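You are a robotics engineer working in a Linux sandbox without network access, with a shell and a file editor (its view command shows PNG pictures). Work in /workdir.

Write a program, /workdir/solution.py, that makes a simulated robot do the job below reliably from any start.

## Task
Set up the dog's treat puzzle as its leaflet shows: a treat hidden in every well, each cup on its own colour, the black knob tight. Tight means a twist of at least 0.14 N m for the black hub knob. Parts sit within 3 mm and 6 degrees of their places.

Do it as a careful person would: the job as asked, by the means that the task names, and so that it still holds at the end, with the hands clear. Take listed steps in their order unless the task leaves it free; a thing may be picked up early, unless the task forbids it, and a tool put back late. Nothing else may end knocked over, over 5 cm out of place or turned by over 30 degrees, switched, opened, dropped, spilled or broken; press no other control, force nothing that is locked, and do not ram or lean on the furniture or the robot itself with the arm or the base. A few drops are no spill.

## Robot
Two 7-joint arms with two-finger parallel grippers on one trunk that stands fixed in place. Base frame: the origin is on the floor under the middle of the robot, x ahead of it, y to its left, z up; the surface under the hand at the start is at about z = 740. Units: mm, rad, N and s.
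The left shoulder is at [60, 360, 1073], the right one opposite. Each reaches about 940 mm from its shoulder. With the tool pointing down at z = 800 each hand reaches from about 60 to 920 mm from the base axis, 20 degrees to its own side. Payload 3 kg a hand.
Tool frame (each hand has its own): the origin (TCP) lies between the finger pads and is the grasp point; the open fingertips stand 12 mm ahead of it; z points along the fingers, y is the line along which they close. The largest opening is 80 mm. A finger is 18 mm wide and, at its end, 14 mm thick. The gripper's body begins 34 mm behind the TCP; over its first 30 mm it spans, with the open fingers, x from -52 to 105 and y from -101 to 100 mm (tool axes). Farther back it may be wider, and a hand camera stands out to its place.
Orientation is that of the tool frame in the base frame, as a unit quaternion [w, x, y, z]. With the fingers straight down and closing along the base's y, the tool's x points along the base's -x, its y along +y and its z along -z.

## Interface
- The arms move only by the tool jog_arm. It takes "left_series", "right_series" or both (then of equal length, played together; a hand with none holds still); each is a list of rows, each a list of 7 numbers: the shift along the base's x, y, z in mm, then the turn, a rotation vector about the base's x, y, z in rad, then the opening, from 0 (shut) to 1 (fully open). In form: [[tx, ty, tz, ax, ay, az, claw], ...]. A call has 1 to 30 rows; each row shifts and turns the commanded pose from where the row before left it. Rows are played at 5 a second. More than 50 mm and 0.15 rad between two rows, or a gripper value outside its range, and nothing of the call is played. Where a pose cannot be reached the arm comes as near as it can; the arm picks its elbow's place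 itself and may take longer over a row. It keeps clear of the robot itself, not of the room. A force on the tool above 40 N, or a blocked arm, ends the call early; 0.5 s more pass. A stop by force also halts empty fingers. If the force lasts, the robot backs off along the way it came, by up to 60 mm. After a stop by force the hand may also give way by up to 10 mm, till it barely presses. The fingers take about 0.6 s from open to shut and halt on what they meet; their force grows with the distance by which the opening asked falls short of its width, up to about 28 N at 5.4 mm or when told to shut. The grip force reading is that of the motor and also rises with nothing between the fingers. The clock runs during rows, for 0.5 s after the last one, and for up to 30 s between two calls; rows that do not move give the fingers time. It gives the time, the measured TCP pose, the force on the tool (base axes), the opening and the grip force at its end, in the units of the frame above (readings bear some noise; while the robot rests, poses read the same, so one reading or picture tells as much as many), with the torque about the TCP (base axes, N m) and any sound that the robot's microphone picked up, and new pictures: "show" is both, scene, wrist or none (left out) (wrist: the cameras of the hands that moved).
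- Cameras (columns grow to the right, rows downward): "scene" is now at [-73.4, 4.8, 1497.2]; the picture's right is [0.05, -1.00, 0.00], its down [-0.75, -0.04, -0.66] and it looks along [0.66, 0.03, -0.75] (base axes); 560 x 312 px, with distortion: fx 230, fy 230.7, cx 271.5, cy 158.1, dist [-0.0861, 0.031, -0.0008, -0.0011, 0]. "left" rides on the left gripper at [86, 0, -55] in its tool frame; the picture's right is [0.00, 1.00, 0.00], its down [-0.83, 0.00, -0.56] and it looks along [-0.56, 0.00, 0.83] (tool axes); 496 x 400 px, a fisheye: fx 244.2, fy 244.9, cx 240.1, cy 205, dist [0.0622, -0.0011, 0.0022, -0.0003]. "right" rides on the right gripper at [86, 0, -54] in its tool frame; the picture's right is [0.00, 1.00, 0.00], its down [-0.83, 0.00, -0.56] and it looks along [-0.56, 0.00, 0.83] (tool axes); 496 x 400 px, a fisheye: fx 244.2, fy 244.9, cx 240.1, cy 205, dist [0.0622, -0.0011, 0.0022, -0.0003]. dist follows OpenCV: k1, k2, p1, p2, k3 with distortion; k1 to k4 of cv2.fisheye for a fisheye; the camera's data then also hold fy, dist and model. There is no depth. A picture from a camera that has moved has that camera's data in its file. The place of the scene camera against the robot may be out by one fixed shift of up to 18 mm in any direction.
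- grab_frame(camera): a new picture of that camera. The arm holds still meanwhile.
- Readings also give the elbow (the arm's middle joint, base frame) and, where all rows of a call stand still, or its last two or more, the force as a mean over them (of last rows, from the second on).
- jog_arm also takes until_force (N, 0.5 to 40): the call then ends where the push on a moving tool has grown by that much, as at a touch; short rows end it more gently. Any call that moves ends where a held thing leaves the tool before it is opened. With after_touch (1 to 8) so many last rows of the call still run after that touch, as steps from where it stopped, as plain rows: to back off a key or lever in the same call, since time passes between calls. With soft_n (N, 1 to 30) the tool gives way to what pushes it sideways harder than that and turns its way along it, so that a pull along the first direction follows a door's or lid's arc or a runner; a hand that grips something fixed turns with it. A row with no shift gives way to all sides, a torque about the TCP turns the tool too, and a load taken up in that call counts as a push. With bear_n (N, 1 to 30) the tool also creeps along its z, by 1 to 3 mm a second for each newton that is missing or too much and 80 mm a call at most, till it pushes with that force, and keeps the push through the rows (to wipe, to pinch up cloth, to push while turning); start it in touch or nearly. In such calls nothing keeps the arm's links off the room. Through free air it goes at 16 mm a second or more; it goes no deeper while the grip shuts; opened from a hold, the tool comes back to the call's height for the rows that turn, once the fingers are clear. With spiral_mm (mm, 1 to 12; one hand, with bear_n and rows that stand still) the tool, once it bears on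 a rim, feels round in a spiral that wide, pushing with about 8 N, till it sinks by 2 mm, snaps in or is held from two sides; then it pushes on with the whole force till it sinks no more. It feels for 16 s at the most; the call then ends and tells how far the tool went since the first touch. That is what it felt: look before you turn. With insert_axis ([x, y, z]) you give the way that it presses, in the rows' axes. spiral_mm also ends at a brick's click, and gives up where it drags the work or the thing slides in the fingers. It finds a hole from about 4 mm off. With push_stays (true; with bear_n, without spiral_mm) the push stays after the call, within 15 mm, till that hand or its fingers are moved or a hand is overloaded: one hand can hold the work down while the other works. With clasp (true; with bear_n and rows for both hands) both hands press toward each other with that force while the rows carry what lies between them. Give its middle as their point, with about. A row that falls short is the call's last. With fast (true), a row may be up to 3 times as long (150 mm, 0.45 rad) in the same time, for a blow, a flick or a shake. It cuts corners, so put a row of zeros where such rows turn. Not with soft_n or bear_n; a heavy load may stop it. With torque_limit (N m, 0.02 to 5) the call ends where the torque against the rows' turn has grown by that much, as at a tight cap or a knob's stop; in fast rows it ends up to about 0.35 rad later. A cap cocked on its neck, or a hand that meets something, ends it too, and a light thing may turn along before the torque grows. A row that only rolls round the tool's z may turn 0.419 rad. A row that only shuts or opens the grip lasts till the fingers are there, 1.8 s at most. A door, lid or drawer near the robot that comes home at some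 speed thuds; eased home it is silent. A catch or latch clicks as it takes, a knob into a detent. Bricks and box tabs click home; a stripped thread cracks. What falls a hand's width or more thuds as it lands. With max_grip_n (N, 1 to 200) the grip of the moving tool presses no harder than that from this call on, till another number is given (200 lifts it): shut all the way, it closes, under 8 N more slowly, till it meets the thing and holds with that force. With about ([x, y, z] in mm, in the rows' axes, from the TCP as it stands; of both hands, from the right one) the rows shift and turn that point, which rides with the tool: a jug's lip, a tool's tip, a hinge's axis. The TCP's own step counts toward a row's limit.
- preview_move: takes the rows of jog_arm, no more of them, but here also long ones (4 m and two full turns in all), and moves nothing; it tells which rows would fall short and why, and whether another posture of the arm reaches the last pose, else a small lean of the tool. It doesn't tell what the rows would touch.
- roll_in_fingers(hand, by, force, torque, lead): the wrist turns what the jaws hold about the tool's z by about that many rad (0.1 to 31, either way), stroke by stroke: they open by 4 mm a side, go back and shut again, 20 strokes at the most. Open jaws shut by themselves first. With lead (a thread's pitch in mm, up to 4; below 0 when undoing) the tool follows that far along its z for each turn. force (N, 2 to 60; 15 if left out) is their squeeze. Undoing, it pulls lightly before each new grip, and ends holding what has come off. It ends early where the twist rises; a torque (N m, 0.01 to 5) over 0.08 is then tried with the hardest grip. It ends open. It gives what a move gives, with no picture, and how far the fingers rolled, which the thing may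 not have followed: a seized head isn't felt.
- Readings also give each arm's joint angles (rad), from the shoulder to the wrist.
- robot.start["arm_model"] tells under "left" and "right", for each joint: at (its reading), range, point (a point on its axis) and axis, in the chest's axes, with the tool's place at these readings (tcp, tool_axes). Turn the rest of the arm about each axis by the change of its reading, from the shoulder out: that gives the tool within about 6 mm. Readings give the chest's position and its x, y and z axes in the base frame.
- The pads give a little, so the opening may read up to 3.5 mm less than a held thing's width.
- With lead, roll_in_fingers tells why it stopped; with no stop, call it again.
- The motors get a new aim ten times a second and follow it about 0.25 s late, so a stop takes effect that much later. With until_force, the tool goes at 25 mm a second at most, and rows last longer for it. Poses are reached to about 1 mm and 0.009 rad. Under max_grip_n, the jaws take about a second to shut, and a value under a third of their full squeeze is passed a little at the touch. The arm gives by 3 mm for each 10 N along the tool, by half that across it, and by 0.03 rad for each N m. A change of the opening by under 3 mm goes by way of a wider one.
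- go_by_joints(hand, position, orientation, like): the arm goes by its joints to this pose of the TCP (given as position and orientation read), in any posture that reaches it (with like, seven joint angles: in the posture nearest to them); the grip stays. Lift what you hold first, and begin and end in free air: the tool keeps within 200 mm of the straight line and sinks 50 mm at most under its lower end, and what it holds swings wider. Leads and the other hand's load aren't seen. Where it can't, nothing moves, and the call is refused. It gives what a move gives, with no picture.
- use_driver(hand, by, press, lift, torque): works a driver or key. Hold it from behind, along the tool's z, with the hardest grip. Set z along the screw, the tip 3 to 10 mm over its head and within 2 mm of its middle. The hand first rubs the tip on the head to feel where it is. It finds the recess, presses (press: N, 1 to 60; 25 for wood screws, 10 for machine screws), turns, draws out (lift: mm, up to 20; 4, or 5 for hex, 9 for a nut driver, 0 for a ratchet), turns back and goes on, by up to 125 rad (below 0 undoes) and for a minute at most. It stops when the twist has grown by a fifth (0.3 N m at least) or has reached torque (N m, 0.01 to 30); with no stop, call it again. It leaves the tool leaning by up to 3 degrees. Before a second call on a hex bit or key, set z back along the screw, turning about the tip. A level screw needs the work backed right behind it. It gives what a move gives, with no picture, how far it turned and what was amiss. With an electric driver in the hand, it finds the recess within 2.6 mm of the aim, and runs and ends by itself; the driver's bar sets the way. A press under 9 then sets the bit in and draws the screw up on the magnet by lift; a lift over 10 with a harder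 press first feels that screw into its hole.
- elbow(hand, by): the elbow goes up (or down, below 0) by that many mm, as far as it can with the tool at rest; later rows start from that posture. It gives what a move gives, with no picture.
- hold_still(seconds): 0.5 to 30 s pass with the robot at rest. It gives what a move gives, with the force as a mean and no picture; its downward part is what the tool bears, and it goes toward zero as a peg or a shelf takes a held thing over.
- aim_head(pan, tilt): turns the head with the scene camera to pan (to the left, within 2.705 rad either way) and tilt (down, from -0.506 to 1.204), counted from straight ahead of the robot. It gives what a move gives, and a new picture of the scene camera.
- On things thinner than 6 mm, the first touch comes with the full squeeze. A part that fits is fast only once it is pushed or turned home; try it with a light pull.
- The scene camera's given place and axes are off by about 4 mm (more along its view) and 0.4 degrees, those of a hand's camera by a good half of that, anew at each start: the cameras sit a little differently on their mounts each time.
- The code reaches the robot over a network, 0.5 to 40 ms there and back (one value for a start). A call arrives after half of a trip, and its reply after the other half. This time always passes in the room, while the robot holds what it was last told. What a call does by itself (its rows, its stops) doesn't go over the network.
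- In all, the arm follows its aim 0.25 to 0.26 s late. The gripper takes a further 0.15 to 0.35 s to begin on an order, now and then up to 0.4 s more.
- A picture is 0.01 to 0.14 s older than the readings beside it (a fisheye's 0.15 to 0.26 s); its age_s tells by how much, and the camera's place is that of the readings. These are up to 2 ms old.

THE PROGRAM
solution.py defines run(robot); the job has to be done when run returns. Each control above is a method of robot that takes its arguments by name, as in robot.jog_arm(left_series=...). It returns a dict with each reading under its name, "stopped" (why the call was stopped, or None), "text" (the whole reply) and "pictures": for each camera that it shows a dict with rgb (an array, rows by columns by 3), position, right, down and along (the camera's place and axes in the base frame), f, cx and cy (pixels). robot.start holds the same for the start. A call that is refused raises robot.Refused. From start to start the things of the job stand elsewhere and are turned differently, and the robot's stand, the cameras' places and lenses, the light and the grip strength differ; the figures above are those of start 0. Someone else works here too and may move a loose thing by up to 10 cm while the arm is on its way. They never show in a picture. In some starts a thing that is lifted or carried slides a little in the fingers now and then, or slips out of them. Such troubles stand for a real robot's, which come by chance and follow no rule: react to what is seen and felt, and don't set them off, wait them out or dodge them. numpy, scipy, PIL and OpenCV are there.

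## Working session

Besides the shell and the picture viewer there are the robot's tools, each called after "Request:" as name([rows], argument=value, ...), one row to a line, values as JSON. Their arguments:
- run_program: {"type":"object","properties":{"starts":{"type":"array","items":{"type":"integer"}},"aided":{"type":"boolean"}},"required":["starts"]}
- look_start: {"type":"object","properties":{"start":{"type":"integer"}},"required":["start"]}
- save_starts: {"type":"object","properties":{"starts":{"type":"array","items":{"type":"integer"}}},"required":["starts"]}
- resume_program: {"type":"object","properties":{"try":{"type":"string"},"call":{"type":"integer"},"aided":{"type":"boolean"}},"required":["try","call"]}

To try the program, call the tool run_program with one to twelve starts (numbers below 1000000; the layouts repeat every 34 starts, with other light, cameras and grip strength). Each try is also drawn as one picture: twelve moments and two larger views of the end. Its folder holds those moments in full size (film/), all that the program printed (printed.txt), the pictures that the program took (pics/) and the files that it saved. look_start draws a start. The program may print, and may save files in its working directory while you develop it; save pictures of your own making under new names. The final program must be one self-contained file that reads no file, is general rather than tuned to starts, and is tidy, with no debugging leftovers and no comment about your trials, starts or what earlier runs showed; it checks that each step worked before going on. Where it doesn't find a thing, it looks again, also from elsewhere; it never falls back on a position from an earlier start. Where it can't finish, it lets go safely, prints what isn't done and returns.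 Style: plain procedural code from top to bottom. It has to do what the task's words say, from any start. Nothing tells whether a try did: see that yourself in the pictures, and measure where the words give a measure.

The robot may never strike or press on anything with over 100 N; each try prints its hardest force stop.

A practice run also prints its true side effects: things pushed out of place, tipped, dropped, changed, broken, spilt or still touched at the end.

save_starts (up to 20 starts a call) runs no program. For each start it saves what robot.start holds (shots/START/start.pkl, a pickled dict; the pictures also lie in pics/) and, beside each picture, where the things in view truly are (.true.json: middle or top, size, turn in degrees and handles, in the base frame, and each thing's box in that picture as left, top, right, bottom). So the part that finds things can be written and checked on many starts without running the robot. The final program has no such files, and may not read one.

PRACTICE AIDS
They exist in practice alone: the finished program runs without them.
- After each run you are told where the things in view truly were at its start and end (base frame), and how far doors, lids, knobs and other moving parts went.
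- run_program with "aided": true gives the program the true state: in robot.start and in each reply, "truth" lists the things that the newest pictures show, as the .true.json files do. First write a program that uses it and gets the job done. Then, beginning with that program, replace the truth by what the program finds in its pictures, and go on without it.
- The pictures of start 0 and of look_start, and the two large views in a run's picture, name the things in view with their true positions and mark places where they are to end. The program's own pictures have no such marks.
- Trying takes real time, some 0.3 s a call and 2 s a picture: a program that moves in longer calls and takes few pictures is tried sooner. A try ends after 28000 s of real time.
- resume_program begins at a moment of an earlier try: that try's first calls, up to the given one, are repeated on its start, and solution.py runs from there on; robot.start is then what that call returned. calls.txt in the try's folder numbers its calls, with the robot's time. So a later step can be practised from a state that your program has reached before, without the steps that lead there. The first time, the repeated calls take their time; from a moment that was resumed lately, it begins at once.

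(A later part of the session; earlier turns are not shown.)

View /workdir/view/a.png

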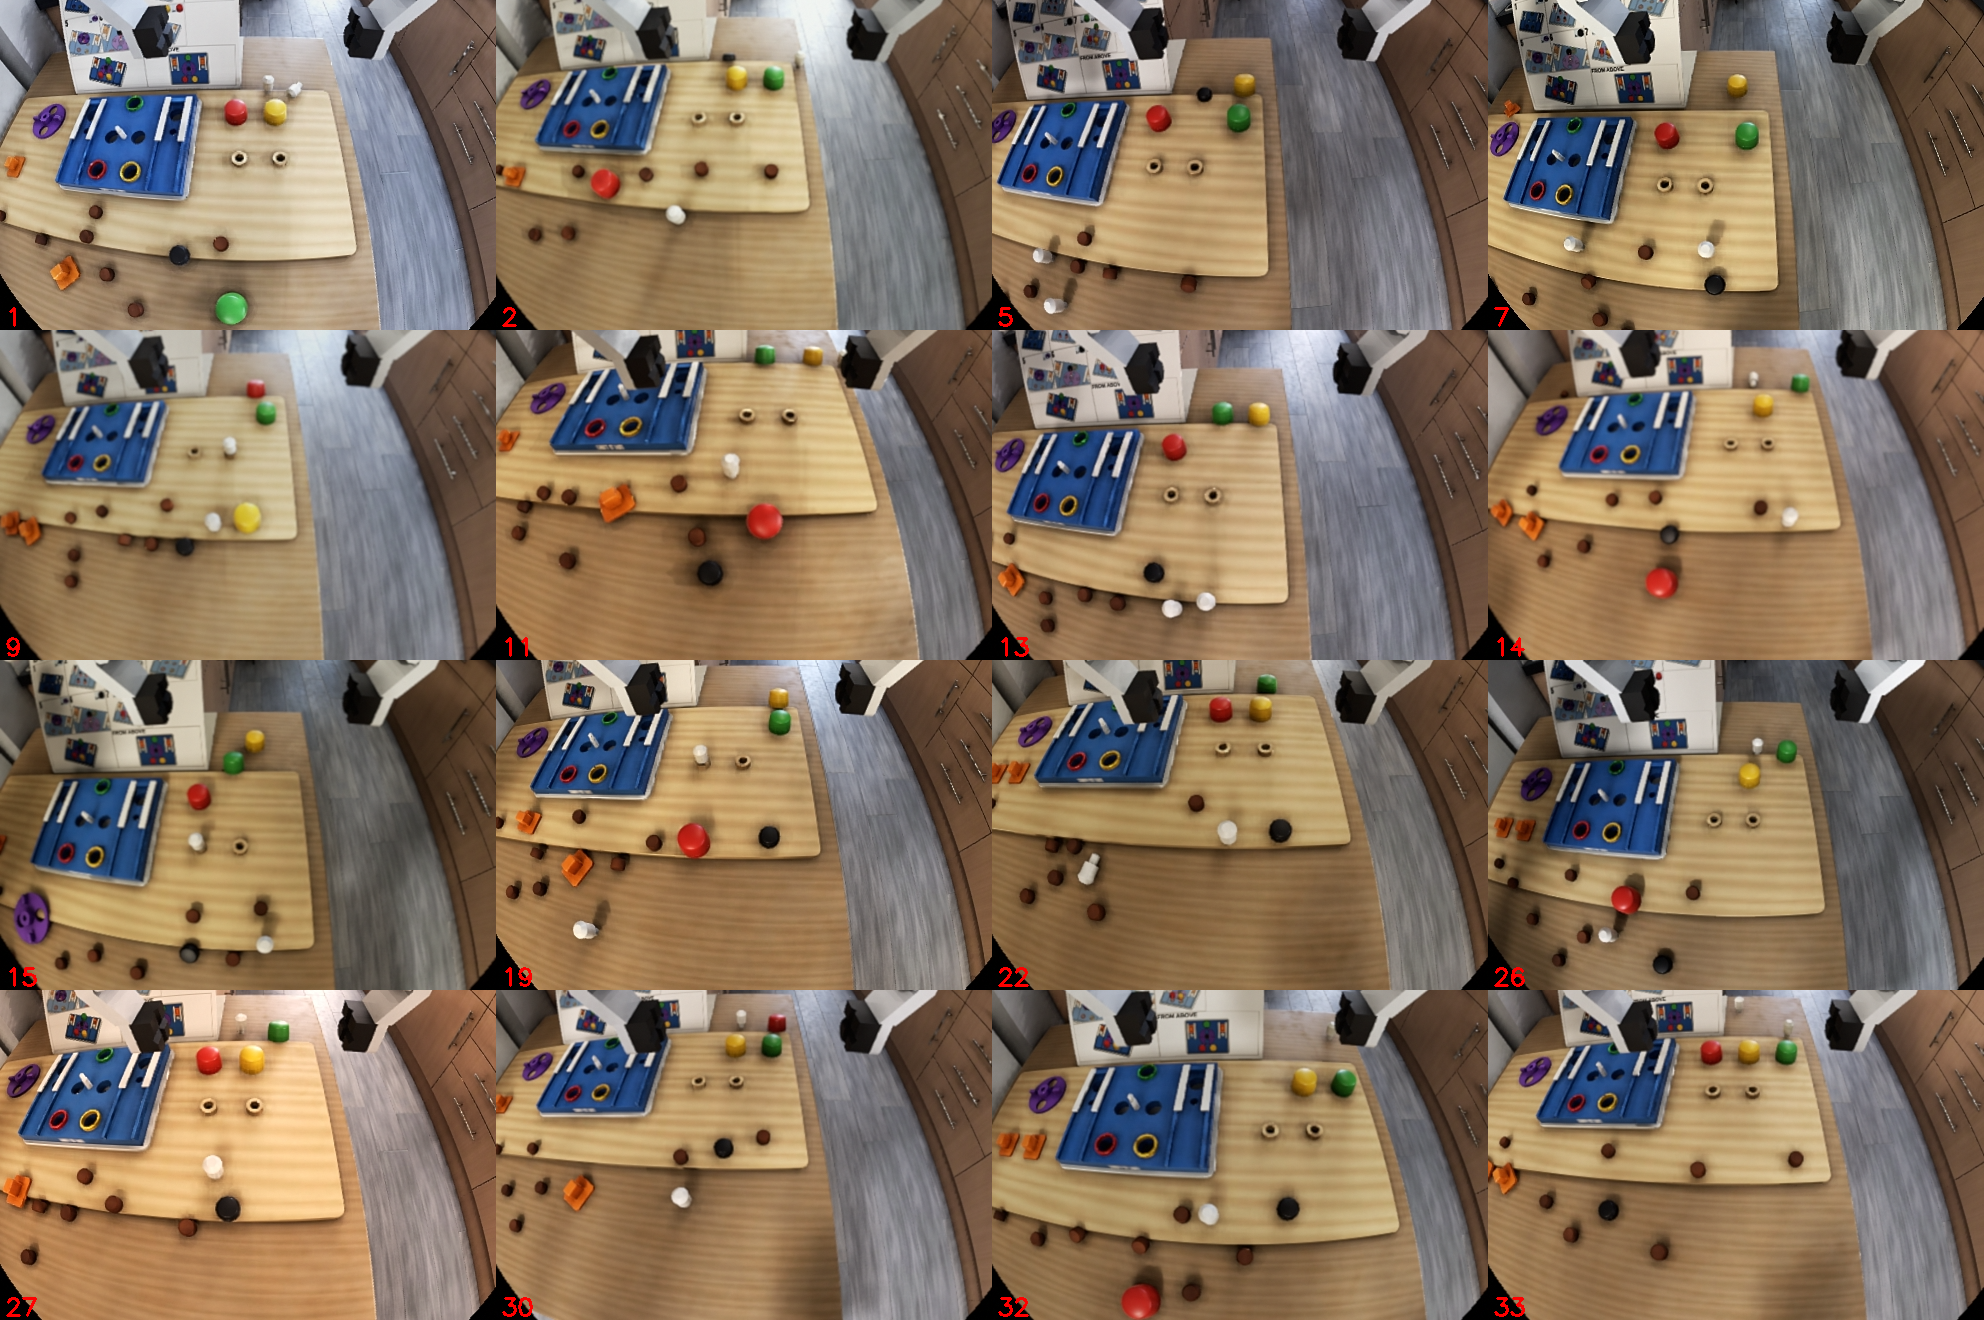

